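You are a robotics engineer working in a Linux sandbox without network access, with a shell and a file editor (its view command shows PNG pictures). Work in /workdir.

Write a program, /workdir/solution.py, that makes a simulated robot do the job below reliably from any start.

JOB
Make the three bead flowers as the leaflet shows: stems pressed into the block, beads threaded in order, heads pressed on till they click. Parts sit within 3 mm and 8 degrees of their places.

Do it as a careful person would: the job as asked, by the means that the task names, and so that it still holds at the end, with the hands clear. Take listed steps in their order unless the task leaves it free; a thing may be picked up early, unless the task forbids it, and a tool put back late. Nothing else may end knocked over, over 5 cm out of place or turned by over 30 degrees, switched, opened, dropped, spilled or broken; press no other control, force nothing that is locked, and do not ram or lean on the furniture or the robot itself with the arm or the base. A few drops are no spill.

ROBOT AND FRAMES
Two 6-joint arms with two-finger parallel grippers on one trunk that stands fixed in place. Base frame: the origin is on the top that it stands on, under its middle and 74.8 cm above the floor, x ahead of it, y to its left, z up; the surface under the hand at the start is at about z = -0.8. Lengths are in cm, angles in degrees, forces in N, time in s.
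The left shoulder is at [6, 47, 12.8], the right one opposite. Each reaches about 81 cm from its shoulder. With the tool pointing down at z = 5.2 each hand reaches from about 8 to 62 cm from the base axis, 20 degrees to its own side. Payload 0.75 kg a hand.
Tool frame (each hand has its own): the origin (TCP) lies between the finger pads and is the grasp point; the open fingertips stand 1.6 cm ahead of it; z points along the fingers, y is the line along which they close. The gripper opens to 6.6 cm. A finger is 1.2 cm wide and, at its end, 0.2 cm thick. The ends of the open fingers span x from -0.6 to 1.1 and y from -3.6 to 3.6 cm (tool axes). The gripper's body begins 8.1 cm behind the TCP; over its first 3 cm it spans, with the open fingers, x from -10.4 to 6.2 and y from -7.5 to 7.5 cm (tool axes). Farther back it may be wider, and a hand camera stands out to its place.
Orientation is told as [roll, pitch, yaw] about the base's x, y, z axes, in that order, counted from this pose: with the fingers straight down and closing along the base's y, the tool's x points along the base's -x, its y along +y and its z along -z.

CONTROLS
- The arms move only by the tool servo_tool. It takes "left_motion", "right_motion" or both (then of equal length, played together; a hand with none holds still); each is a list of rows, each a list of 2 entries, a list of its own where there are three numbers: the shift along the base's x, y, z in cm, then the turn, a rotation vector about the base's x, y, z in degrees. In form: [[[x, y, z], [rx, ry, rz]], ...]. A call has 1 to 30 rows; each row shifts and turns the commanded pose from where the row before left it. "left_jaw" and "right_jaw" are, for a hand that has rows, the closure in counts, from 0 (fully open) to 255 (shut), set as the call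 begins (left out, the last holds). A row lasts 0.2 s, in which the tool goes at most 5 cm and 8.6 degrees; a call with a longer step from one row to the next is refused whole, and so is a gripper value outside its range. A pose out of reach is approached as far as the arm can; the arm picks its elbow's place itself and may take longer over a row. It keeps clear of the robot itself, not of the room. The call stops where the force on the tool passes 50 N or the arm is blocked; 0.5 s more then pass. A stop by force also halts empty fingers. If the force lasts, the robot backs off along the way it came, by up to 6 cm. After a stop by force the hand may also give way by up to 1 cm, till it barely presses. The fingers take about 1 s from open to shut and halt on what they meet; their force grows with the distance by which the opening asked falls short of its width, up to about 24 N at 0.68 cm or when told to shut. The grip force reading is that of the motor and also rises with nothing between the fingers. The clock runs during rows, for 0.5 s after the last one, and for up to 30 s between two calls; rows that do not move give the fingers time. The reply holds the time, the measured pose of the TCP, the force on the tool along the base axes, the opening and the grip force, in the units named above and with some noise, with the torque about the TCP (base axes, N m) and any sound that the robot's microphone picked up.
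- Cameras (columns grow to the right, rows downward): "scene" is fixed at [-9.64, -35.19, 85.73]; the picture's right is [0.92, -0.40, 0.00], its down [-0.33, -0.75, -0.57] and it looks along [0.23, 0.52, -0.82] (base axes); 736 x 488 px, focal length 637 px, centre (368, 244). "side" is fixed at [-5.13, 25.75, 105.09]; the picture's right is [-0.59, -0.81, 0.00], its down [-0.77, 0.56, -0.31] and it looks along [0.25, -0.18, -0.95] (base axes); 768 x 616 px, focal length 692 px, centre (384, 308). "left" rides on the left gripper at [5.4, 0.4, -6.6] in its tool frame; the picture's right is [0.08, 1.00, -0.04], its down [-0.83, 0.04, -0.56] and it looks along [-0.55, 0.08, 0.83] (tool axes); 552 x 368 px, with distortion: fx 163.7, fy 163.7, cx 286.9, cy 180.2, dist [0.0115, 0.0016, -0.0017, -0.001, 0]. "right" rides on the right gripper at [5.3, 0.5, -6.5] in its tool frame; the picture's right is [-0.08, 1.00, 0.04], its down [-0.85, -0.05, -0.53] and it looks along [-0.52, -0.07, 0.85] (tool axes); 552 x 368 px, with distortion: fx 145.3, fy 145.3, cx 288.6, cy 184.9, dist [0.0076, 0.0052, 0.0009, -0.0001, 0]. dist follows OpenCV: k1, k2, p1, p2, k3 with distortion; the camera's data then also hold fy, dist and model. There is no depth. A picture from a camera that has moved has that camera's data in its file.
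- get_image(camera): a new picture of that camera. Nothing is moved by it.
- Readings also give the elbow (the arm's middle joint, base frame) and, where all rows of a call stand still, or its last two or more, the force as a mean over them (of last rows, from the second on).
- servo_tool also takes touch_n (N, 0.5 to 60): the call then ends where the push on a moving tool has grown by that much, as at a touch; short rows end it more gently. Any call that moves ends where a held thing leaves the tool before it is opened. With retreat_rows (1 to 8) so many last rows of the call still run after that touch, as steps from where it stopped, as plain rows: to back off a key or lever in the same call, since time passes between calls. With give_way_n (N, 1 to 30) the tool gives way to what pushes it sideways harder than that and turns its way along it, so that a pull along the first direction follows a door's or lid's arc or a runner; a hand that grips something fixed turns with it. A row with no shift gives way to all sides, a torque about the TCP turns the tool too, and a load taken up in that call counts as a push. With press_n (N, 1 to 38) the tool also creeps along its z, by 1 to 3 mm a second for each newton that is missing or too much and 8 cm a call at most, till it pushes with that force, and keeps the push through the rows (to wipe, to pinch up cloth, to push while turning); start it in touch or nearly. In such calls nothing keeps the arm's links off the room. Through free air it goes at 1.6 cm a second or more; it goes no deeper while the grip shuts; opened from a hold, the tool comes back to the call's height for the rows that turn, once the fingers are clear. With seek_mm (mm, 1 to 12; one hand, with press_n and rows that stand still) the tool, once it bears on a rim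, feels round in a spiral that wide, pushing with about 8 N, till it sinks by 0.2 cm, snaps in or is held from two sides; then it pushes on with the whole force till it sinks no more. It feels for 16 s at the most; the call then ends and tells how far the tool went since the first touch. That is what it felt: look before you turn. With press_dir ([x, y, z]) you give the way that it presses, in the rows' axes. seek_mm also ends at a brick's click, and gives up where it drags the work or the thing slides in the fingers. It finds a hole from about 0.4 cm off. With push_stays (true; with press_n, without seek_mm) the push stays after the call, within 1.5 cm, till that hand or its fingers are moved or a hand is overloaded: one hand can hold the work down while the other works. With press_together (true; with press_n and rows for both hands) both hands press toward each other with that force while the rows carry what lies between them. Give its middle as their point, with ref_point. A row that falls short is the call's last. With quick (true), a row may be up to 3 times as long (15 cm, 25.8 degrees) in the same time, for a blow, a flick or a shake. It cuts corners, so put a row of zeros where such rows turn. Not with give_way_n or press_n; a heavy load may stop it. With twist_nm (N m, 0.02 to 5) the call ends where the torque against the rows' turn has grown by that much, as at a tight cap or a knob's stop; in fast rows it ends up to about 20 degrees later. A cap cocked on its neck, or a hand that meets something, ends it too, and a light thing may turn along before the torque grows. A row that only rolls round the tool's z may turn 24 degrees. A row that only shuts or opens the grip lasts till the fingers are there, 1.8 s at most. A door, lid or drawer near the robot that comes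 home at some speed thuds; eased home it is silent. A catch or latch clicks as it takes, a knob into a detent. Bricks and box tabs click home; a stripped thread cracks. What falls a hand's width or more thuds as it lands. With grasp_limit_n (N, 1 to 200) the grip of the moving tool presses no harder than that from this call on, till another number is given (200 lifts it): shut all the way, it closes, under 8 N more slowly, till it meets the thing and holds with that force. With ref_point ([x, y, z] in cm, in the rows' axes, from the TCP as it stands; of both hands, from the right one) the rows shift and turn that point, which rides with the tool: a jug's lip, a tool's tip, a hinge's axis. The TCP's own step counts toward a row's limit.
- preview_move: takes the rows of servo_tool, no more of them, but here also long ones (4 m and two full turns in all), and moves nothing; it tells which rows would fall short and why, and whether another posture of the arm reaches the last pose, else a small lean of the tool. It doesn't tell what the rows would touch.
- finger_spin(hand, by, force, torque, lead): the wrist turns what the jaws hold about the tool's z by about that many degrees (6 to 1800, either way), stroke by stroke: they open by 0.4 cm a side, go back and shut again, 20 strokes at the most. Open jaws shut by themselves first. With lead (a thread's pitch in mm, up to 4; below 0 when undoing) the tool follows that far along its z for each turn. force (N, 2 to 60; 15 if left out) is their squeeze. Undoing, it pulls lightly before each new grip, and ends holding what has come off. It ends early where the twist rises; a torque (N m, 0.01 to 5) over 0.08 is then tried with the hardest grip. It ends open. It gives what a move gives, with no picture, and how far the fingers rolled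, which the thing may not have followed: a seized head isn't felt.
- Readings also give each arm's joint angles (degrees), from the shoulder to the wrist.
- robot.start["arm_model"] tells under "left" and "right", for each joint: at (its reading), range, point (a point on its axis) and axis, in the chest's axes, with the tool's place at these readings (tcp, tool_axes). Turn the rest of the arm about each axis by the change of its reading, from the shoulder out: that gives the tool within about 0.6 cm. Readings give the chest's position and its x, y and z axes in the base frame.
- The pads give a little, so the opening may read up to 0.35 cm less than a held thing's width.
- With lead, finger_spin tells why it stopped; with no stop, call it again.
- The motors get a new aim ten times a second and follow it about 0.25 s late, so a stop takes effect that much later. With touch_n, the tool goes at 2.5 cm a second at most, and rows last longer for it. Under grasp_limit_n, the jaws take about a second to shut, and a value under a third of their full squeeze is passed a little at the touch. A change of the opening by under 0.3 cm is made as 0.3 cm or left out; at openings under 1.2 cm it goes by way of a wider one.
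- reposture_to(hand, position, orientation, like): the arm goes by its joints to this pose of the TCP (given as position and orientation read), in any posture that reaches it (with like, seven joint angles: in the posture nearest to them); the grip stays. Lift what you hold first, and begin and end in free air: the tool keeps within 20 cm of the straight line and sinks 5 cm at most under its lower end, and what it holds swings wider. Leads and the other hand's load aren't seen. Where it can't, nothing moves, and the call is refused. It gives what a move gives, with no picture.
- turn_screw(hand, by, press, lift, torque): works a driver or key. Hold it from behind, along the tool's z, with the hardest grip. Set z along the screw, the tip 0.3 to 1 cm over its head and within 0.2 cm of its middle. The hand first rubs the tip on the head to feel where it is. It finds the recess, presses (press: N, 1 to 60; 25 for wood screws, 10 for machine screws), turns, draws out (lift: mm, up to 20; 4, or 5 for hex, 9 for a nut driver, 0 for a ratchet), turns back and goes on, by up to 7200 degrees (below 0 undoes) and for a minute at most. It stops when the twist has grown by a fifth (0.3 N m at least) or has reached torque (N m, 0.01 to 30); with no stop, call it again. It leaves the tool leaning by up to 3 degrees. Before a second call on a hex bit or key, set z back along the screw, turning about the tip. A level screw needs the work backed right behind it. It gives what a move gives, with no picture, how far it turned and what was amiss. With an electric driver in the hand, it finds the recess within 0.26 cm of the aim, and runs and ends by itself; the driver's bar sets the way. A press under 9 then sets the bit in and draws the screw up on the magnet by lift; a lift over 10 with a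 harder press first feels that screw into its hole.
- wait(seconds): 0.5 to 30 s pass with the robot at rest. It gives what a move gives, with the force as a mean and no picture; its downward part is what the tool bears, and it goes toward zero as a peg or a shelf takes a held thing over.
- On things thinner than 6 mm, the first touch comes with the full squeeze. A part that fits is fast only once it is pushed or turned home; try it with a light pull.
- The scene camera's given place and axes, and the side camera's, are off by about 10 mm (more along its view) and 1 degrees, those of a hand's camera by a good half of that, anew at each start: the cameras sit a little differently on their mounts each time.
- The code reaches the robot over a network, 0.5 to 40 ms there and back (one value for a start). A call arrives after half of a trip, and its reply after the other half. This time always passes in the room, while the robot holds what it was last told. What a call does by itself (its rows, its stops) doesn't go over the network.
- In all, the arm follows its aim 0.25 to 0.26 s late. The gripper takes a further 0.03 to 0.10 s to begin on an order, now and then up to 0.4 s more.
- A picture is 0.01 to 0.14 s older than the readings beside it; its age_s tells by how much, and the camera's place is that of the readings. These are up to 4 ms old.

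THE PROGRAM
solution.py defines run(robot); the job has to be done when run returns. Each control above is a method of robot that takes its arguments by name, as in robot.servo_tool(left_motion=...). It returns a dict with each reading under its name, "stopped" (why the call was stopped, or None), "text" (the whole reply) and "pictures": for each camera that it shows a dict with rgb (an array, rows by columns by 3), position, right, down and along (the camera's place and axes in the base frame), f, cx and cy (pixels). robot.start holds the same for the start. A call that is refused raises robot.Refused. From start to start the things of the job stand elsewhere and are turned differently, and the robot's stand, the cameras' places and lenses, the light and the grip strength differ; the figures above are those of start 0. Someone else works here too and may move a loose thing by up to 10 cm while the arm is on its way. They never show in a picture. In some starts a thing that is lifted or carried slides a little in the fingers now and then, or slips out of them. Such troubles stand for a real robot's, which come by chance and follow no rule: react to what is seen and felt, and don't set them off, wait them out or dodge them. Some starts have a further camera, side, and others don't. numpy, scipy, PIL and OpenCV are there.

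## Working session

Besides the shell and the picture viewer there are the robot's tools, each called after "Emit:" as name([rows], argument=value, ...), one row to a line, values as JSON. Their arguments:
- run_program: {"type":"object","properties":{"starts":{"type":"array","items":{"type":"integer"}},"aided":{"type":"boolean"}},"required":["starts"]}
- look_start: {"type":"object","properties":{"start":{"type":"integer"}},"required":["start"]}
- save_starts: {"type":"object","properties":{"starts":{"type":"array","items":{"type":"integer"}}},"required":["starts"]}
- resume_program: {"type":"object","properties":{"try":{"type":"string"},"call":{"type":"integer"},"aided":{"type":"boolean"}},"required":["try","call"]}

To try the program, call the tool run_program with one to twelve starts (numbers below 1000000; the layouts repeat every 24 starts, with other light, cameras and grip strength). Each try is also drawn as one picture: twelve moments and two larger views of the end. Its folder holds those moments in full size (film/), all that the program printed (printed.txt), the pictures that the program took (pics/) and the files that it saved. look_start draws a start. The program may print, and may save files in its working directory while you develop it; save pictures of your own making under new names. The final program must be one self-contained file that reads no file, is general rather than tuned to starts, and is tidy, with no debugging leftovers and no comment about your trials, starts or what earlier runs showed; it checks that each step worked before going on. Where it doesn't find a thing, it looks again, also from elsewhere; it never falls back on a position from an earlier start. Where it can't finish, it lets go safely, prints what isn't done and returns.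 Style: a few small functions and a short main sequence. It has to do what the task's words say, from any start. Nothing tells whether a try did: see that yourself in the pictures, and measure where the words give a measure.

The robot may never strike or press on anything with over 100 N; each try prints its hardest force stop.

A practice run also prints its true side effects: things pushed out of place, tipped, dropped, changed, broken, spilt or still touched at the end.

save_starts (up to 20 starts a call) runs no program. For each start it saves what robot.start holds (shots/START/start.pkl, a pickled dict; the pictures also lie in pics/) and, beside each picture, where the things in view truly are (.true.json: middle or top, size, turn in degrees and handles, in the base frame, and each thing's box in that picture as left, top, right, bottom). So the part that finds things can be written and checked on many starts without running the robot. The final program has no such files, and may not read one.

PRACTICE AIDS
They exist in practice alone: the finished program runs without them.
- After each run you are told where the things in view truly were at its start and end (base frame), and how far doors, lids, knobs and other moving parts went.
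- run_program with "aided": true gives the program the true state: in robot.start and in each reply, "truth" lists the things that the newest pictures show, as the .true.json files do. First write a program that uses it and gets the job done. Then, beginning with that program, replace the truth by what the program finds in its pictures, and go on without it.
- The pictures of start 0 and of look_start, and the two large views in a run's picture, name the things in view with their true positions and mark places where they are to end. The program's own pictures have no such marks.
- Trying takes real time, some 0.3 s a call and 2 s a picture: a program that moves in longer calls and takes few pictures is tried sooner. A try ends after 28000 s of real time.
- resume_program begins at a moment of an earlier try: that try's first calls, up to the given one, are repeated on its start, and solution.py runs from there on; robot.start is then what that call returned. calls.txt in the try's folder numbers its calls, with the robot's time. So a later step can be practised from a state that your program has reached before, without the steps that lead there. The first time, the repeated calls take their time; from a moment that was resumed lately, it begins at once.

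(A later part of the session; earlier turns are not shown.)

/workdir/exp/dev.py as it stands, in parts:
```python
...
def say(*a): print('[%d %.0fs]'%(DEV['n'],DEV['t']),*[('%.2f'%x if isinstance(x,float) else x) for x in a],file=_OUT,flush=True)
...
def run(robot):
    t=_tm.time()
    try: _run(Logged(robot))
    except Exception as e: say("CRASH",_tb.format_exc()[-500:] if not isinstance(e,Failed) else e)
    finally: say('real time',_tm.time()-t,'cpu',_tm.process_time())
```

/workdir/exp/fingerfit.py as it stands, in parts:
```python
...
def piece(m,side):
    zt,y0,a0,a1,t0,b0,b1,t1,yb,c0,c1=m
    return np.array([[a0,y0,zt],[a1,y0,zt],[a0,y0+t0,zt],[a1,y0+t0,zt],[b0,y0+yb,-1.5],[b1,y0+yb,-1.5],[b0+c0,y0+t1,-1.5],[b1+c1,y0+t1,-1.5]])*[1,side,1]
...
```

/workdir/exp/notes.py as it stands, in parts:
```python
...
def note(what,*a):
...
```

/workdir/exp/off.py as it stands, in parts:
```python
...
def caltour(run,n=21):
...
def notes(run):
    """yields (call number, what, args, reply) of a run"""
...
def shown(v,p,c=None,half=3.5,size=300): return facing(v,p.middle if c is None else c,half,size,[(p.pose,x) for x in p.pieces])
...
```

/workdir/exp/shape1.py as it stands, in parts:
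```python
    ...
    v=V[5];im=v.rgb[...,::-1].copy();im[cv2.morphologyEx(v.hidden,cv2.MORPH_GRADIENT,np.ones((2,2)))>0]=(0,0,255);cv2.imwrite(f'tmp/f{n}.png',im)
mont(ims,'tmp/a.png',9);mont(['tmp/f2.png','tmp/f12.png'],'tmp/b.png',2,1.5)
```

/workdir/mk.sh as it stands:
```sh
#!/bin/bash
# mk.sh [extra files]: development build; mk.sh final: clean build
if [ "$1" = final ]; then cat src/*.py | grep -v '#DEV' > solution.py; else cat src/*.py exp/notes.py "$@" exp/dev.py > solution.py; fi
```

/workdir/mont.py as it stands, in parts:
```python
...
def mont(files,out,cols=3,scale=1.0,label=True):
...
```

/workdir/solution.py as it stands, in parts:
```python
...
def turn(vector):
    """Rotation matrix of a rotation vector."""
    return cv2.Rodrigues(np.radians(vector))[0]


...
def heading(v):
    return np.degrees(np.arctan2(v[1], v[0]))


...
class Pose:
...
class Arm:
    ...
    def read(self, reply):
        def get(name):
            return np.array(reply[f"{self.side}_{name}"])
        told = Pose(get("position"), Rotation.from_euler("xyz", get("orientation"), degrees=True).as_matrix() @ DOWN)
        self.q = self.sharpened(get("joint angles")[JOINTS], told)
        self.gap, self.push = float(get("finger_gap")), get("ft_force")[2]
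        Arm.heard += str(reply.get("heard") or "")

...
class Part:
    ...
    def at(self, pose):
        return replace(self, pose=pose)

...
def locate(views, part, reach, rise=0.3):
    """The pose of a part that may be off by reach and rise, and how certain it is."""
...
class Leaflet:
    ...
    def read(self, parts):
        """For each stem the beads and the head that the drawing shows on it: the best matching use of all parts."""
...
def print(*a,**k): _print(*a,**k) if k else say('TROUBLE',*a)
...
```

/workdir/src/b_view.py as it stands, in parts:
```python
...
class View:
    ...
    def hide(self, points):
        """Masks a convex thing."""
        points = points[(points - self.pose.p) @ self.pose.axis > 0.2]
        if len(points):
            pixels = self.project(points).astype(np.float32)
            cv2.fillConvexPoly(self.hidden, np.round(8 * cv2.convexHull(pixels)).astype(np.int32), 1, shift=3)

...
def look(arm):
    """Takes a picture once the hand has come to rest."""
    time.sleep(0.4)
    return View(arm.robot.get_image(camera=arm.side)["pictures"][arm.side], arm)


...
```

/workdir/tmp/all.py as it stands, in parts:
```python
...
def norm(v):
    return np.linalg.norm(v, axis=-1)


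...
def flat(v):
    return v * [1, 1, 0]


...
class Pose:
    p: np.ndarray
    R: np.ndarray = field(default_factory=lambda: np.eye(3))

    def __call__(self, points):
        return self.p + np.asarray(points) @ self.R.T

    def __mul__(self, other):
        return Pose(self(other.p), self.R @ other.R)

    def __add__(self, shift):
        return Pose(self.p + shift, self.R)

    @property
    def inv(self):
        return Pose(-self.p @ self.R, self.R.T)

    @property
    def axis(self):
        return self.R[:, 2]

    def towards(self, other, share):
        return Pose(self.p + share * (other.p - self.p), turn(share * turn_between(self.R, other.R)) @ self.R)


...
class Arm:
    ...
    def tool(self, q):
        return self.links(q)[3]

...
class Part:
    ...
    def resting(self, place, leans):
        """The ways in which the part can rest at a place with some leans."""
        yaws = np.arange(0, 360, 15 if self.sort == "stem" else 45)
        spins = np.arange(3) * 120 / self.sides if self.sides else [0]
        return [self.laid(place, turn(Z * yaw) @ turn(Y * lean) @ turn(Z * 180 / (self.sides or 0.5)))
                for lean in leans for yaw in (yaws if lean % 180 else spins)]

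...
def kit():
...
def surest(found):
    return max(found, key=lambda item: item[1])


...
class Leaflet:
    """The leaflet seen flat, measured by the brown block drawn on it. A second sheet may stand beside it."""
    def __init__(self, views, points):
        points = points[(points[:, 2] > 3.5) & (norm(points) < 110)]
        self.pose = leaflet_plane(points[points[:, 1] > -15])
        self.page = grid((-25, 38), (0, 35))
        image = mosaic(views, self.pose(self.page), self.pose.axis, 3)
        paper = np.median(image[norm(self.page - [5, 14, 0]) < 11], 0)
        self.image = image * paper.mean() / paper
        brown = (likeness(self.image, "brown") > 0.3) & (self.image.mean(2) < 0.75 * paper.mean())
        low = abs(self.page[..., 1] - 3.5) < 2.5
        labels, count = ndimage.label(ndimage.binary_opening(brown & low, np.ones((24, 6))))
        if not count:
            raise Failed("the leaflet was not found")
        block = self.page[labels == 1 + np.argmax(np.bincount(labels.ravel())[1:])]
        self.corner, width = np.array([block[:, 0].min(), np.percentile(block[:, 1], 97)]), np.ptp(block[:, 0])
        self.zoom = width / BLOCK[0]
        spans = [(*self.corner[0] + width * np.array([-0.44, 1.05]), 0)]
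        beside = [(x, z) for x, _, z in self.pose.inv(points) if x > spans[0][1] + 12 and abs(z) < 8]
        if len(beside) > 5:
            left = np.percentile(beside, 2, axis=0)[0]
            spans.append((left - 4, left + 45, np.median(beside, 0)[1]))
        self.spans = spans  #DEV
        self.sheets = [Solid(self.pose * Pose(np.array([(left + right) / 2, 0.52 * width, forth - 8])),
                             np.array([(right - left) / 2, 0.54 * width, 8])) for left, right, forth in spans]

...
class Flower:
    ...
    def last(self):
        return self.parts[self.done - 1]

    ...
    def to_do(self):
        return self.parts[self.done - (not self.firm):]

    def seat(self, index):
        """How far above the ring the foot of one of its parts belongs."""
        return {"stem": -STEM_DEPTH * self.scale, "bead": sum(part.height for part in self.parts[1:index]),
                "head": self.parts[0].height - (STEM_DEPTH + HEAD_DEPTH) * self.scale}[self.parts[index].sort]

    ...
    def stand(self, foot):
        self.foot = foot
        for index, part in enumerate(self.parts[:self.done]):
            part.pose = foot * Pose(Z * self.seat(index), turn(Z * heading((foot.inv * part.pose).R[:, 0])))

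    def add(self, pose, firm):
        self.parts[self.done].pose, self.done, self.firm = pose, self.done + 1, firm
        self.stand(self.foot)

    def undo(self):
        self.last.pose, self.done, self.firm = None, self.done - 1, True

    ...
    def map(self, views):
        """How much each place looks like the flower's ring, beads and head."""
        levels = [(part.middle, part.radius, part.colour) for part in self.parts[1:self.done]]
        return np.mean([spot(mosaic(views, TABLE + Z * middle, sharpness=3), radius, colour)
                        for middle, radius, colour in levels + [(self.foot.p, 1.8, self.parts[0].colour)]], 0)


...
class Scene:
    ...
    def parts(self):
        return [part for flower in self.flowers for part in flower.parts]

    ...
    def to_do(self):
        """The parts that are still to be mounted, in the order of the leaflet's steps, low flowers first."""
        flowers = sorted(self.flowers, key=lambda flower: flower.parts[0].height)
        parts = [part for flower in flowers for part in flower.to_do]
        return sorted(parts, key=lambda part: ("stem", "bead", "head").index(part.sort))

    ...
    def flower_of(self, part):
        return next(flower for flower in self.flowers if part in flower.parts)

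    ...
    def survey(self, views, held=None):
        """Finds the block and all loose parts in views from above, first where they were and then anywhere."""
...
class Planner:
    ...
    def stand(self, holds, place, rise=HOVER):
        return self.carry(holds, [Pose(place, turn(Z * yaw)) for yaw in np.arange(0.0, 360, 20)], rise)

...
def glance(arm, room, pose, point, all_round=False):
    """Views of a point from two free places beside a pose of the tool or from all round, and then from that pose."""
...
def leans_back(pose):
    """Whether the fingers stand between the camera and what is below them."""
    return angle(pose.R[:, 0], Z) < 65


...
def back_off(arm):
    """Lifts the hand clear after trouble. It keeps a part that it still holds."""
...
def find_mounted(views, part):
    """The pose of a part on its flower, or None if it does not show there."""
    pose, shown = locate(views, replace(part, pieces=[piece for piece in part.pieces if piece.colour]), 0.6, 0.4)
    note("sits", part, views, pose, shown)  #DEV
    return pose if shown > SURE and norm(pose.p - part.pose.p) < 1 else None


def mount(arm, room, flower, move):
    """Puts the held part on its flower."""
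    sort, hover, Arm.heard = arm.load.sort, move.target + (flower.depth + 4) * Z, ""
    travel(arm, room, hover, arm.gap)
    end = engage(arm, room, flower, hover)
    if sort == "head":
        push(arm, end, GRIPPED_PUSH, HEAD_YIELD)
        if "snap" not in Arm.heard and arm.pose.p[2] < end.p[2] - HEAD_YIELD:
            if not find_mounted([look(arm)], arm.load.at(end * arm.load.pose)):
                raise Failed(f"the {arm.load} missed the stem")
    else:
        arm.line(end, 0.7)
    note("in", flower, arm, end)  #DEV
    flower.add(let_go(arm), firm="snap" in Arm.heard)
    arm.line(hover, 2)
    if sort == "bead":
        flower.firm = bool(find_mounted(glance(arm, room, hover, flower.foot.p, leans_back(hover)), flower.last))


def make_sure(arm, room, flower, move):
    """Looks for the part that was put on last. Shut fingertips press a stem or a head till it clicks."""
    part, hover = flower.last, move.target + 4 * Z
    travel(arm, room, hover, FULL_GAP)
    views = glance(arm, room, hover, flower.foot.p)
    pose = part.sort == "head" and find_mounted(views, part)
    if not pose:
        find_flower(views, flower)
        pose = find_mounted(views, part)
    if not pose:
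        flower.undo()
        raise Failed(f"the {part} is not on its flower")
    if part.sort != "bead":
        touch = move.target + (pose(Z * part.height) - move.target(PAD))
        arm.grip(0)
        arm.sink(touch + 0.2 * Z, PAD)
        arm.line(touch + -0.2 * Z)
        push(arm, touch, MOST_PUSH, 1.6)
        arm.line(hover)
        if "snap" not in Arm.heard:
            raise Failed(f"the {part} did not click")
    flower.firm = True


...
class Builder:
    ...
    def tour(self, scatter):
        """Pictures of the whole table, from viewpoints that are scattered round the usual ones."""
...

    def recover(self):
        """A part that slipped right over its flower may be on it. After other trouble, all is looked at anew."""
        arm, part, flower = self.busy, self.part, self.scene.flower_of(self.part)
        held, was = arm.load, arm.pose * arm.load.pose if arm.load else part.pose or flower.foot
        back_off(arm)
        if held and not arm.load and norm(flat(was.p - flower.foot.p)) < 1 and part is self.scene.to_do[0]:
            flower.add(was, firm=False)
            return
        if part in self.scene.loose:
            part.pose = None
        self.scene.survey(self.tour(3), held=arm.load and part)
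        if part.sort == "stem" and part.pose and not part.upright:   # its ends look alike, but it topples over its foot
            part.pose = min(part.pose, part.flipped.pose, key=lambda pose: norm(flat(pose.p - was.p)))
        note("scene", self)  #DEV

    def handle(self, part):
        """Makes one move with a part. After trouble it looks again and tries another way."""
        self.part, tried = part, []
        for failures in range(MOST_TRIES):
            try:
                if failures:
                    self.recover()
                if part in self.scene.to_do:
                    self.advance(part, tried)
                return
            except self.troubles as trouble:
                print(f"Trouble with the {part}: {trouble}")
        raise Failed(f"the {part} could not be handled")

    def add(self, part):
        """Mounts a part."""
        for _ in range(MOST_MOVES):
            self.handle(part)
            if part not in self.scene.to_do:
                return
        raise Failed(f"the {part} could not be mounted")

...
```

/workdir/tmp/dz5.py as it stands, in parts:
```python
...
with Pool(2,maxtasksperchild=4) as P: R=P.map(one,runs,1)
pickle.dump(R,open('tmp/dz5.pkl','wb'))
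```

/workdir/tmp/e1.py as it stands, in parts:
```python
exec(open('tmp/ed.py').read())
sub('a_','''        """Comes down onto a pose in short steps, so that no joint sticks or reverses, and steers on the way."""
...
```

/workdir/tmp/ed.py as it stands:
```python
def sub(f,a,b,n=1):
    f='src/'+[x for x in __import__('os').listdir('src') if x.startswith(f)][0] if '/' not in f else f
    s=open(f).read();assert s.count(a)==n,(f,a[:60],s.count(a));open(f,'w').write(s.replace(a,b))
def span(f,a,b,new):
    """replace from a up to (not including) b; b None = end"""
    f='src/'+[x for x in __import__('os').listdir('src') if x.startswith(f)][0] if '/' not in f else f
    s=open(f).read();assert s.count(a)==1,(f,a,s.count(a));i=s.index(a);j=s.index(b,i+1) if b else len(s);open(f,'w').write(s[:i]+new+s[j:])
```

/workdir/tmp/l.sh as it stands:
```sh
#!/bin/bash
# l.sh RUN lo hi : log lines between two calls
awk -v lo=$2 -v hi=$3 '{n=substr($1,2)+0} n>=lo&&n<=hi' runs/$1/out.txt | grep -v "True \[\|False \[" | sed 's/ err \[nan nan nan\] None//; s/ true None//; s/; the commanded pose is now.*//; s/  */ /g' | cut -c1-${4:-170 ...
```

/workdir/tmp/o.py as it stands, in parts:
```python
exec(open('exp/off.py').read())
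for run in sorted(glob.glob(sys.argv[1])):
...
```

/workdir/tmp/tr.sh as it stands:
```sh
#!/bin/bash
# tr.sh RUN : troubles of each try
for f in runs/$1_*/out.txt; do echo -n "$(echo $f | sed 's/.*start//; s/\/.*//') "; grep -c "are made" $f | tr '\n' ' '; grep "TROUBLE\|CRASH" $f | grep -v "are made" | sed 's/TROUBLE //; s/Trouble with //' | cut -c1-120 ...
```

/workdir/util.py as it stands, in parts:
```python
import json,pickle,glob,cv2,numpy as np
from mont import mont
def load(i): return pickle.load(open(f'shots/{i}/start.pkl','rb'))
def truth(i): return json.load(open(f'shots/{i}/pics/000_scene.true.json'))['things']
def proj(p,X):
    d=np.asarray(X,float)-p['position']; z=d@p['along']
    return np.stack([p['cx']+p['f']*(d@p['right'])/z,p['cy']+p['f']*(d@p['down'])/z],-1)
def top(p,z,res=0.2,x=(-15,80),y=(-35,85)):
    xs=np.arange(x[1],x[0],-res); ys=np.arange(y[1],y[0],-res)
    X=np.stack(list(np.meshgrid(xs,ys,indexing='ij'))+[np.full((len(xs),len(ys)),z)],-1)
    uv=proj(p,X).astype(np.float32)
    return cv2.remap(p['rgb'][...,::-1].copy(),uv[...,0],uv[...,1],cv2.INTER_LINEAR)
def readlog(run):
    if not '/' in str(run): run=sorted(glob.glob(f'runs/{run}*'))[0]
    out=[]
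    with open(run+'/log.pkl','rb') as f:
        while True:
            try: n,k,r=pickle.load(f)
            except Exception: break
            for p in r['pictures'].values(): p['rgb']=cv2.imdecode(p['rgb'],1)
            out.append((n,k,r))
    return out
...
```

```bash
cd /workdir && export OMP_NUM_THREADS=1 OPENBLAS_NUM_THREADS=1; sh tmp/tr.sh 051 | cut -c1-300; grep -n -B14 -m1 "not on its flower" runs/051_start308/out.txt | cut -c1-160; head -8 runs/051_start304/out.txt; ls runs/*/log.pkl | cut -d/ -f2 | tr '\n' ' '; cat > tmp/dz9.py <<'E'
exec(open('exp/off.py').read())
ims=[]
for n,w,get,L in notes('051_start308'):
    if w=='sits':
        p,V,pose,c=get()
        if c<.5:
            print(n,p,c,pose.p-p.pose.p,heading(p.pose.R[:,0]),heading(pose.R[:,0]),V[0].arm.balance)
            q=replace(p,pieces=[x for x in p.pieces if x.colour])
            ims+=[shown(v,q.at(pose),size=260) for v in V]
            for s in(0,30,60):
                r=locate(V,q.at(p.pose*Pose(0*Z,turn(Z*s))),.6,.4);print(s,r[1],r[0].p-p.pose.p,heading(r[0].R[:,0]))
                if s==30: ims+=[shown(v,q.at(r[0]),size=260) for v in V]
mont(ims,'tmp/a.png',6)
E
python tmp/dz9.py
```

```text
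304 1 [52 58s] Looking again: the leaflet could not be read
308 0 [416 424s] the pink bead: the pink bead is no longer where it was
[652 669s] the purple bead: the purple bead is not on its flower
[704 733s] the purple bead: the purple bead is not in sight
[757 809s] the purple bead: the purple bead is not in sight
[808 880s] the purple bead: the purple bead is not in sight
[861 956s] the purple bead: the purple bead is not in sight
145-[600 622s]    sits 3 moved [-0.06  0.03  0.04] lean 0.12 cert 0.84 err [nan nan nan] None
146-[600 622s] MOVE purple bead left mount 2.66 [28.57 11.01  1.18] 10 -> [37.91  7.9   8.85] 10
147-[608 629s]    see 3 moved [-0.08  0.04 -0.05] lean 0.10 cert 0.86 err [nan nan nan] None
148-[608 629s]    other 0.04 -160.10 0.86
149-[614 636s]    grip miss [ 0.04 -0.02  0.04] gap 1.88 2.01 push 2.10 err [nan nan nan] None
150-[623 644s]    hold 3 mid [-0.09 -0.04  0.11] turn [ 0.7 -0.5  0.5] cert 0.82 err [nan nan nan] None
151-[623 644s]    column [ 0.01 -0.02 -0.14] lean [ 0.1 -0.1] share 0.88 [1.  1.  0.8] err [nan nan nan] None
152-[629 648s]    OVER (0, 0) col [-0.01 -0.04] miss [-0.02 -0.05  0.2 ] true None
153-[636 654s]       probe -0.00/1 -0.34/0 -0.73/1 -0.97/0 -1.24/1 -1.48/1 -1.74/2
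154-[637 656s]    in [-0.1  -0.01  0.14] push 2.40 gap 1.88 err [nan nan nan] None
155-[645 664s]    sits 3 moved [ 0.19  0.26 -0.05] lean 0.14 cert 0.30 err [nan nan nan] None
156-[645 664s] MOVE purple bead left shift 4.45 PRESS -> [38.1   7.77 15.83] 0
157-[652 669s]    column [-0.07  0.01  0.12] lean [ 0.1 -0.2] share 0.68 [0.9 0.2 0.7] err [nan nan nan] None
158-[652 669s]    sits 3 moved [ 0.12 -0.1   0.02] lean 0.19 cert 0.33 err [nan nan nan] None
159:[652 669s] TROUBLE Trouble with the purple bead: the purple bead is not on its flower
[52 58s] TROUBLE Looking again: the leaflet could not be read
[102 119s]    block 0.82
[102 119s]    block 0.82
[102 119s]    green stem [34.71 56.9  -0.32] 1.07 0.75 0.86
[102 119s]    orange stem [28.53 58.31 -0.36] 0.78 0.68 0.77
[102 119s]    yellow stem [22.34 59.77 -0.98] 0.87 0.74 0.74
[102 119s]    red head [21.17 43.65  0.32] 78.60 0.79 1.30
[102 119s]    blue head [24.35 51.29 -0.73] 0.04 0.83 1.99
005_start26 005_start36 006_start2 007_start2 008_start2 009_start2 010_start2 011_start2 012_start2 013_start2 014_start2 015_start2 016_start2 017_start2 018_start2 019_start2 020_start2 021_start48 021_start49 021_start51 021_start52 022_start72 022_start73 022_start74 022_start75 022_start76 022_start77 022_start78 022_start79 022_start80 022_start81 022_start82 022_start83 023_start75 023_start81 024_start75 024_start81 025_start75 025_start81 026_start75 027_start75 032_start86 040_start160 051_start304 051_start308 645 purple bead 0.2957216714365551 [ 0.19  0.26 -0.05] 79.82974170843995 83.91372661731312 [1.   1.06 1.15]
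0 0.2957216714365551 [ 0.19  0.26 -0.05] 83.91372661731312
30 0.6896735969043913 [-0.08  0.03  0.08] 130.3293418130727
60 0.7314866108279074 [-0.03  0.02 -0.02] 135.61381100215578
652 purple bead 0.3333333333333333 [ 0.12 -0.1   0.02] 79.82966305883596 69.07805155125843 [1.   1.06 1.15]
0 0.3333333333333333 [ 0.12 -0.1   0.02] 69.07805155125843
30 0.7513168140181473 [-0.03  0.01  0.02] 132.30093006854972
60 0.7525682908516111 [-0.03  0.    0.03] 133.91870586535273
```

View /workdir/tmp/a.png

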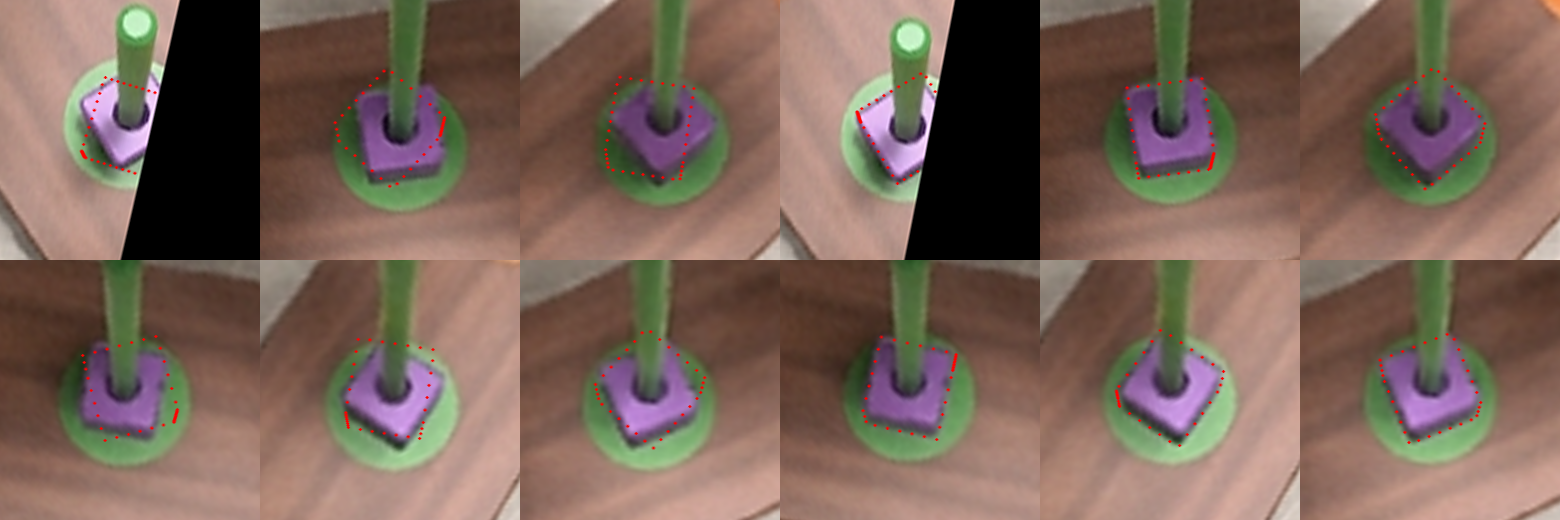

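```bash
cd /workdir && export OMP_NUM_THREADS=1 OPENBLAS_NUM_THREADS=1 && python - <<'E'
exec(open('tmp/ed.py').read())
sub('d_','''    @property
    def flipped(self):''','''    @property
    def spins(self):
        """Turns about its hole that cover all the ways it can look."""
        return np.arange(3) * 120 / self.sides if self.sides else [0]

    @property
    def flipped(self):''')
sub('d_','''        spins = np.arange(3) * 120 / self.sides if self.sides else [0]
''','')
sub('d_','else spins)]','else self.spins)]')
sub('f_','''    def undo(self):''','''    def confirm(self, pose):
        self.last.pose, self.firm = pose, True
        self.stand(self.foot)

    def undo(self):''')
sub('h_','''    """The pose of a part on its flower, or None if it does not show there."""
    pose, shown = locate(views, replace(part, pieces=[piece for piece in part.pieces if piece.colour]), 0.6, 0.4)
''','''    """The pose of a part on its flower, where it may have turned about the stem, or None if it does not show there."""
    outline = replace(part, pieces=[piece for piece in part.pieces if piece.colour])
    guesses = [outline.at(part.pose * Pose(0 * Z, turn(Z * spin))) for spin in part.spins]
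    pose, shown = surest(locate(views, guess, 0.6, 0.4) for guess in guesses)
''')
sub('h_','''        flower.firm = bool(find_mounted(glance(arm, room, hover, flower.foot.p, leans_back(hover)), flower.last))
''','''        pose = find_mounted(glance(arm, room, hover, flower.foot.p, leans_back(hover)), flower.last)
        if pose:
            flower.confirm(pose)
''')
sub('h_','''did not click")
    flower.firm = True''','''did not click")
    flower.confirm(pose)''')
span('i_','    def recover(self):','    def handle(','''    def recover(self):
        """Looks at all things anew. A part that slipped right over its flower, or is nowhere else, may be on it."""
        arm, part, flower = self.busy, self.part, self.scene.flower_of(self.part)
        held, was = arm.load, arm.pose * arm.load.pose if arm.load else part.pose or flower.foot
        due = part is self.scene.to_do[0]
        back_off(arm)
        if part in self.scene.loose:
            part.pose = None
        if arm.load or not (held and due and norm(flat(was.p - flower.foot.p)) < 1):
            self.scene.survey(self.tour(3), held=arm.load and part)
        if due and not (arm.load or part.pose):
            flower.add(was, firm=False)
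        if part.sort == "stem" and part.pose and not part.upright:   # its ends look alike, but it topples over its foot
            part.pose = min(part.pose, part.flipped.pose, key=lambda pose: norm(flat(pose.p - was.p)))
        note("scene", self)  #DEV

''')
E
diff -r tmp/src_048 src | grep -c '^[<>]'; cat > tmp/dz10.py <<'E'
exec(open('exp/off.py').read())
A,V,T,P=caltour('runs/051_start304');print([a.balance for a in A],len(P))
ims=[]
for k in range(6):
    L=Leaflet(V,P)
    try: L.read(kit())
    except Failed as e: print(e)
    print(L.pose.p,L.pose.axis,L.corner,L.zoom,L.scores)
    ims.append(cv2.resize(np.clip(L.image,0,255).astype(np.uint8).transpose(1,0,2)[::-1,:,::-1],None,fx=2,fy=2))
mont(ims,'tmp/a.png',3)
E
python tmp/dz10.py
```

```text
35
[array([1.  , 1.08, 1.3 ]), array([1.  , 1.14, 1.37])] 1672
the leaflet could not be read
[52.06 30.25  0.  ] [-0.87  0.02  0.5 ] [-25.     5.75] 0.4772727272727273 (np.float32(2.7992084), np.float32(2.7992084))
the leaflet could not be read
[52.06 30.26  0.  ] [-0.87  0.02  0.5 ] [-25.     5.75] 0.4772727272727273 (np.float32(2.7997103), np.float32(2.7997103))
the leaflet could not be read
[52.07 30.24  0.  ] [-0.87  0.02  0.5 ] [-25.     5.75] 0.4772727272727273 (np.float32(2.799723), np.float32(2.799723))
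the leaflet could not be read
[52.04 30.21  0.  ] [-0.87  0.02  0.5 ] [-25.     5.75] 0.4772727272727273 (np.float32(2.7967072), np.float32(2.7967072))
the leaflet could not be read
[52.04 30.19  0.  ] [-0.87  0.02  0.5 ] [-25.     5.75] 0.4772727272727273 (np.float32(2.7978308), np.float32(2.7978308))
the leaflet could not be read
[52.05 30.18  0.  ] [-0.87  0.02  0.5 ] [-25.     5.75] 0.4772727272727273 (np.float32(2.7984138), np.float32(2.7984138))
```

View /workdir/tmp/a.png

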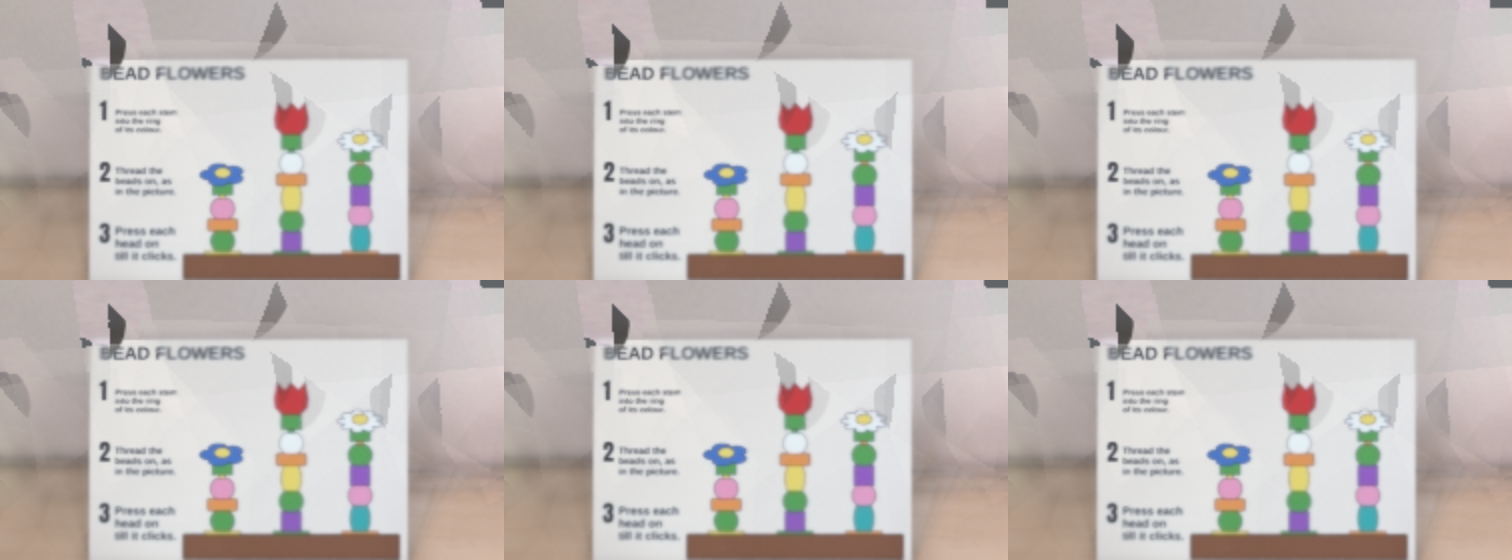

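```bash
cd /workdir && export OMP_NUM_THREADS=1 OPENBLAS_NUM_THREADS=1 && python - <<'E'
exec(open('tmp/ed.py').read())
sub('e_','''        block = self.page[labels == 1 + np.argmax(np.bincount(labels.ravel())[1:])]
''','''        block = max((self.page[labels == 1 + label] for label in range(count)), key=lambda cells: np.ptp(cells[:, 0]))
''')
import pickle,numpy as np
R=pickle.load(open('tmp/dz5.pkl','rb'));print(np.percentile([o[1]['zoom']*22 for r,o in R],[0,5,50,95,100]))
E
cat > tmp/dz11.py <<'E'
exec(open('exp/off.py').read())
from multiprocessing import Pool
got=[]
def note(w,p,V,pose,c): got.append(c)
def one(run):
    A,V,T,P=caltour(run);L=Leaflet(V,P);o=[[str(p)[:3] for p in f] for f in L.read(kit())];print(run[5:],round(L.zoom*22,1),np.round(L.scores,2),hash(str(o))%1000,flush=True)
    out=[];arm=None
    for n,w,get,L in notes(run):
        tag=run[-3:]+':%d'%n
        if w=='sits':
            p,V,pose,c=get();find_mounted(V,p);out.append(('sits',got[-1],tag,str(p)))
        if w=='hold': arm=get()[0];nh=n
        if w=='column':
            f,p,V,pose,c=get()
            if arm and nh==n:
                for v in V: v.hide(v.tool(arm.load.pose(arm.load.points)))
                p=f.parts[f.done];find_mounted(V,p.at(pose*Pose(Z*f.seat(f.done))));out.append(('not',-got[-1],tag,str(p)))
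    return out
with Pool(2) as P: R=sum(P.map(one,sorted(glob.glob('runs/022*')+glob.glob('runs/051*')),1),[])
for k in('sits','not'):
    v=sorted(r[1:] for r in R if r[0]==k);print(k,len(v),[('%.2f'%a,t,s) for a,t,s in v[:8]])
E
time python tmp/dz11.py
```

```text
[26.5    26.5    28.5    30.4625 30.75  ]
022_start72 29.8 [14.72 14.38] 33
022_start73 30.2 [14.08 13.75] 33
022_start74 27.0 [13.55 13.16] 33
022_start75 30.0 [13.89 13.43] 33
022_start76 27.8 [14.27 13.83] 33
022_start77 28.2 [13.29 12.84] 33
022_start78 29.0 [13.62 13.16] 33
022_start79 27.2 [14.66 14.32] 33
022_start80 27.2 [13.89 13.56] 33
022_start81 26.8 [12.63 12.26] 33
022_start82 30.0 [14.49 14.08] 33
022_start83 26.2 [14.18 13.76] 33
051_start304 26.5 [12.53 12.01] 33
051_start308 28.8 [13.61 13.18] 33multiprocessing.pool.RemoteTraceback: 
"""
Traceback (most recent call last):
  File "/workdir/tmp/dz11.py", line 8, in one
    for n,w,get,L in notes(run):
                     ~~~~~^^^^^
  File "<string>", line 69, in notes
FileNotFoundError: [Errno 2] No such file or directory: 'runs/022_start72/notes.pkl'
"""

The above exception was the direct cause of the following exception:

Traceback (most recent call last):
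  File "/workdir/tmp/dz11.py", line 19, in <module>
    with Pool(2) as P: R=sum(P.map(one,sorted(glob.glob('runs/022*')+glob.glob('runs/051*')),1),[])
                             ~~~~~^^^^^^^^^^^^^^^^^^^^^^^^^^^^^^^^^^^^^^^^^^^^^^^^^^^^^^^^^^^^^
FileNotFoundError: [Errno 2] No such file or directory: 'runs/022_start72/notes.pkl'

real	0m9.861s
user	0m16.576s
sys	0m0.897s
```

```bash
cd /workdir && export OMP_NUM_THREADS=1 OPENBLAS_NUM_THREADS=1 && python - <<'E'
exec(open('tmp/ed.py').read())
sub('i_','due = part is self.scene.to_do[0]','due = part in self.scene.to_do[:1]')
E
sed -i "s#glob.glob('runs/022\*')+##" tmp/dz11.py; python tmp/dz11.py; grep -n "to_do\[0\]" src/*; cat exp/e_slip.py; cat tmp/mkresume.py
```

```text
051_start304 26.5 [12.5  11.98] 659
051_start308 28.8 [13.63 13.21] 659
sits 27 [('0.61', '304:148', 'yellow stem'), ('0.66', '308:113', 'yellow stem'), ('0.67', '304:456', 'teal bead'), ('0.68', '308:408', 'teal bead'), ('0.70', '304:207', 'orange stem'), ('0.72', '304:663', 'purple bead'), ('0.73', '308:645', 'purple bead'), ('0.74', '304:542', 'purple bead')]
not 33 [('-0.38', '304:125', 'yellow stem'), ('-0.31', '304:184', 'orange stem'), ('-0.30', '304:244', 'green stem'), ('-0.30', '308:74', 'yellow stem'), ('-0.28', '308:90', 'yellow stem'), ('-0.25', '308:145', 'orange stem'), ('-0.23', '308:202', 'green stem'), ('-0.20', '304:790', 'orange bead')]
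src/g_plan.py:181:        self.room, self.due = Room(scene, arms, part, extra), part is scene.to_do[0]


_travel=travel;VICTIMS=[];_rng=None
def travel(arm,room,pose,gap):
    if arm.load and _B.part in VICTIMS:
        VICTIMS.remove(_B.part);goal=arm.joints_for(pose);way=[arm.goal]+list(room.route(arm,goal,gap))
        k=int(np.argmax([norm(flat(arm.tool(a).p-arm.tool(b).p)) for a,b in zip(way,way[1:])]));a,b=way[k:k+2];t=_rng.uniform(.2,.7)
        arm.play(way[1:k+1]+[a+t*(b-a)]);say('DROP',arm.load,arm.pose.p);arm.play([a+(t+.15)*(b-a)]*2,arm.gap+.8);arm.grip(0)
        raise Failed('slipped')
    _travel(arm,room,pose,gap)
def run(robot):
    global _B,_rng
    _B=B=Builder(robot);B.get_bearings();B.make_room();S=B.scene;_rng=np.random.default_rng(int(abs(S.block.p[0])*1000))
    for sort,n in(('stem',1),('bead',3),('head',2)):
        P=[p for p in S.parts if p.sort==sort];VICTIMS.extend(P[i] for i in _rng.permutation(len(P))[:n])
    lost=[]
    for sort in ("stem", "bead", "head"):
        for flower in sorted(S.flowers, key=lambda flower: flower.parts[0].height):
            while flower not in lost and flower.to_do and flower.to_do[0].sort == sort:
                try: B.add(flower)
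                except B.troubles as e:
                    say('GIVEUP',e);lost.append(flower);B.withdraw()
    say('DONE',[len(f.to_do) for f in S.flowers]);B.withdraw()
"""mkresume.py RUN CALL: dev build that goes on from the builder noted at that call"""
import sys,pickle,base64,glob,os
run=sorted(glob.glob('runs/'+sys.argv[1]+'*'))[0];f=open(run+'/notes.pkl','rb')
while True:
    n,w,z=pickle.load(f)
    if n==int(sys.argv[2]) and w in('move','scene'): break
open('tmp/resume_x.py','w').write('''

def get_bearings(B):
    import base64,zlib
    o=_back(_pk.loads(zlib.decompress(base64.b64decode(%r))))[0]
    for a,b in zip(B.arms,o.arms):
        a.offsets,a.mount,a.told_mount,a.balance,a.load=b.offsets,b.mount,b.told_mount,b.balance,b.load;a.sync()
        if a.side==o.busy: B.busy=a
    B.scene=o.scene;B.scene.first_views=None;note('scene',B)
Builder.get_bearings=get_bearings
_init=Arm.__init__
def init(s,robot,side):
    robot.start.setdefault('arm_model',MODEL);robot.start['pictures'].setdefault(side,dict(position=[0,0,0],right=X,down=Y,along=Z));_init(s,robot,side)
Arm.__init__=init
MODEL=%r
_add=Builder.add;_left=[%d]
def add(B,part):
    if not _left[0]: raise Failed('enough')
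    _left[0]-=1;_add(B,part)
Builder.add=add
'''%(base64.b64encode(z),pickle.load(open(run+'/log.pkl','rb'))[2]['arm_model'],int(sys.argv[3]) if len(sys.argv)>3 else 99))
os.system('./mk.sh tmp/resume_x.py')
```

```bash
cd /workdir && cat > exp/e_blind.py <<'E'


_find_mounted=find_mounted;BLIND={'orange stem':1,'teal bead':2,'red head':2}
def find_mounted(views,part):
    pose=_find_mounted(views,part)
    if BLIND.get(str(part)):
        BLIND[str(part)]-=1;say('BLIND',part);return None
    return pose
E
./mk.sh exp/e_blind.py
```

```text
(no output)
```

Emit:
run_program(starts=[304,308], aided=true)

```text
start 304: the program ran to its end; ended at 1358 s after 1329 calls; force stops 0; side effects: none; picture: runs/052_start304/film.png
truly, at the start (base frame, cm): flower block middle [32.7, 27.2, 0.8], turned -93.0 degrees; round bead middle [29.2, 4.9, 0.2], turned 74.0 degrees; disc bead middle [41.8, 23.1, -0.2], turned -103.0 degrees; round bead middle [12.4, 23.9, 0.2], turned 12.0 degrees; cube bead middle [20.2, -0.1, 0.2], turned 63.0 degrees; round bead middle [39.7, 8.8, 0.2], turned -139.0 degrees; barrel bead middle [23.3, 11.5, 0.5], turned 86.0 degrees; disc bead middle [36.9, 47.2, -0.2], turned 46.0 degrees; round bead middle [44.4, 18.7, 0.2], turned 71.0 degrees; barrel bead middle [23.9, 17.6, 0.5], turned 109.0 degrees; round bead middle [42.2, 37.1, 0.2], turned -90.0 degrees; cube bead middle [30.6, -3.6, 0.2], turned 99.0 degrees; round bead middle [22.3, 22.3, 0.2], turned 151.0 degrees; short stem middle [22.1, 59.8, 4.6], turned 115.0 degrees; forget-me-not head middle [24.2, 51.1, 0.7], turned 11.0 degrees; long stem middle [34.4, 56.8, 7.1], turned -103.0 degrees
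truly, at the end (base frame, cm): flower block middle [32.8, 27.4, 0.8], turned -94.0 degrees; round bead middle [32.3, 19.9, 10.9], turned 97.0 degrees; disc bead middle [32.8, 27.4, 10.4], turned -93.0 degrees; round bead middle [32.3, 19.8, 6.5], turned 50.0 degrees; cube bead middle [32.7, 27.3, 3.6], turned 142.0 degrees; round bead middle [33.2, 34.8, 3.7], turned 177.0 degrees; barrel bead middle [32.8, 27.4, 8.4], turned 113.0 degrees; disc bead middle [33.2, 34.9, 5.5], turned -85.0 degrees; round bead middle [32.8, 27.4, 12.2], turned 60.0 degrees; barrel bead middle [32.3, 19.8, 4.0], turned 91.0 degrees; round bead middle [33.2, 34.9, 7.2], turned -129.0 degrees; cube bead middle [32.3, 19.8, 8.7], turned 126.0 degrees; round bead middle [32.8, 27.4, 5.8], turned -109.0 degrees; short stem middle [33.2, 34.9, 5.1], turned 79.0 degrees; forget-me-not head middle [33.2, 34.9, 10.2], turned -115.0 degrees; long stem middle [32.8, 27.4, 7.6], turned -162.0 degrees

start 308: the program ran to its end; ended at 1093 s after 1062 calls; force stops 0; side effects: none; picture: runs/052_start308/film.png
truly, at the start (base frame, cm): flower block middle [37.1, 8.3, 1.1], turned -89.0 degrees; round bead middle [30.1, 48.0, 0.5], turned 63.0 degrees; disc bead middle [44.2, 26.4, 0.0], turned 15.0 degrees; round bead middle [10.3, 33.3, 0.5], turned -152.0 degrees; cube bead middle [15.9, 7.1, 0.4], turned -42.0 degrees; round bead middle [34.3, 25.0, 0.5], turned 177.0 degrees; barrel bead middle [8.5, -2.1, 0.8], turned 155.0 degrees; disc bead middle [31.9, 40.8, 0.0], turned -179.0 degrees; round bead middle [46.8, 8.3, 0.5], turned -66.0 degrees; barrel bead middle [38.7, 26.8, 0.8], turned -3.0 degrees; round bead middle [44.7, -12.0, 0.5], turned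 59.0 degrees; cube bead middle [27.9, 11.4, 0.4], turned -150.0 degrees; round bead middle [21.0, 3.0, 0.5], turned -72.0 degrees; short stem middle [45.1, 34.8, 4.7], turned 42.0 degrees; forget-me-not head middle [50.9, 16.7, 0.9], turned 178.0 degrees; long stem middle [51.4, 34.3, 7.0], turned -94.0 degrees
truly, at the end (base frame, cm): flower block middle [37.2, 8.2, 1.1], turned -90.0 degrees; round bead middle [37.2, 15.4, 3.8], turned 23.0 degrees; disc bead middle [37.2, 8.2, 10.2], turned 64.0 degrees; round bead middle [37.2, 15.4, 7.1], turned -58.0 degrees; cube bead middle [37.3, 1.1, 8.5], turned -67.0 degrees; round bead middle [37.2, 8.2, 5.8], turned 150.0 degrees; barrel bead middle [37.2, 8.2, 8.2], turned 24.0 degrees; disc bead middle [37.2, 15.4, 5.4], turned 165.0 degrees; round bead middle [37.2, 8.2, 11.8], turned -91.0 degrees; barrel bead middle [37.3, 1.0, 4.0], turned -76.0 degrees; round bead middle [37.3, 1.0, 6.4], turned 69.0 degrees; cube bead middle [37.3, 8.2, 3.7], turned -142.0 degrees; round bead middle [37.3, 1.1, 10.6], turned -75.0 degrees; short stem middle [37.2, 15.4, 5.1], turned 23.0 degrees; forget-me-not head middle [37.2, 15.4, 10.0], turned 108.0 degrees; long stem middle [37.2, 8.2, 7.5], turned -151.0 degrees
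```

```bash
cd /workdir && sh tmp/tr.sh 052 | cut -c1-200; grep -h -E "BLIND|CRASH" runs/052_*/out.txt
```

```text
304 1 [222 225s] the orange stem: the orange stem is not on its flower
[574 564s] the teal bead: the teal bead is not on its flower
[630 638s] the teal bead: the teal bead is not on its flower
[690 717s] the teal bead: the block is no longer where it was
[755 798s] the pink bead: the pink bead is no longer where it was
308 1 [152 174s] the orange stem: the orange stem is not on its flower
[514 529s] the teal bead: the teal bead is not on its flower
[222 225s] BLIND orange stem
[567 558s] BLIND teal bead
[574 564s] BLIND teal bead
[152 174s] BLIND orange stem
[507 524s] BLIND teal bead
[514 529s] BLIND teal bead
```

```bash
cd /workdir && export OMP_NUM_THREADS=1 OPENBLAS_NUM_THREADS=1 && sh tmp/l.sh 052_start304 560 750 | cut -c1-140; cat > tmp/dz12.py <<'E'
exec(open('exp/off.py').read())
ims=[]
for n,w,get,L in notes('052_start304'):
    if w=='column' and 570<n<752:
        f,p,V,pose,c=get()
        ims+=[shown(v,p.at(pose),pose(3*Z),4.5,260) for v in V]
mont(ims,'tmp/a.png',6)
E
python tmp/dz12.py
```

```text
[567 558s] sits 3 moved [-0.04 0.04 0.16] lean 0.10 cert 0.70 err [ 0.06 0.1 -0.18] 0
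[567 558s] BLIND teal bead
[567 558s] MOVE teal bead left shift 3.75 PRESS -> [32.52 19.67 15.44] 0
[574 564s] column [-0.1 0.08 0.02] lean [-0.1 -0.3] share 0.63 [0.8 0.1 0.7]
[574 564s] sits 3 moved [ 0.01 -0.03 0.13] lean 0.31 cert 0.71 err [ 0.06 0.1 -0.18] 0
[574 564s] BLIND teal bead
[574 564s] TROUBLE Trouble with the teal bead: the teal bead is not on its flower
[622 624s] block 0.59
[622 624s] SCENE scale 1.08 table -1.09 missing [] lying ['red head'] [4, 1, 2]
[622 624s] MOVE teal bead left shift 3.75 PRESS -> [33.23 34.93 15.46] 0
[630 638s] column [-0.04 -0.06 0.05] lean [ 0.1 -0.2] share 0.41 [0.7 0. 0.2]
[630 638s] sits 3 moved [ 0.03 -0.01 -0.01] lean 0.24 cert 0.00
[630 638s] TROUBLE Trouble with the teal bead: the teal bead is not on its flower
[682 702s] block 0.41
[682 702s] SCENE scale 1.08 table -1.09 missing [] lying ['red head'] [4, 1, 2]
[682 702s] MOVE teal bead left shift 3.80 PRESS -> [31.83 34.75 15.43] 0
[690 717s] column [-0.23 0.16 0.01] lean [-0.1 0.9] share 0.24 [0.2 0. 0.3]
[690 717s] TROUBLE Trouble with the teal bead: the block is no longer where it was
[740 779s] block 0.75
[740 779s] SCENE scale 1.08 table -1.09 missing [] lying ['red head'] [4, 1, 2]
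[740 779s] MOVE teal bead left shift 3.80 PRESS -> [32.33 19.63 15.46] 0
[748 791s] column [-0.08 0.04 0.01] lean [-0.2 -0.1] share 0.67 [0.8 0.1 0.7]
[748 791s] sits 3 moved [ 0.02 -0.02 0.11] lean 0.26 cert 0.69 err [ 0.03 0.11 -0.2 ] 0
[748 791s] MOVE pink bead left mount 1.66 [12.5 23.72 1.25] 0 -> [32.37 19.7 11.86] 0
```

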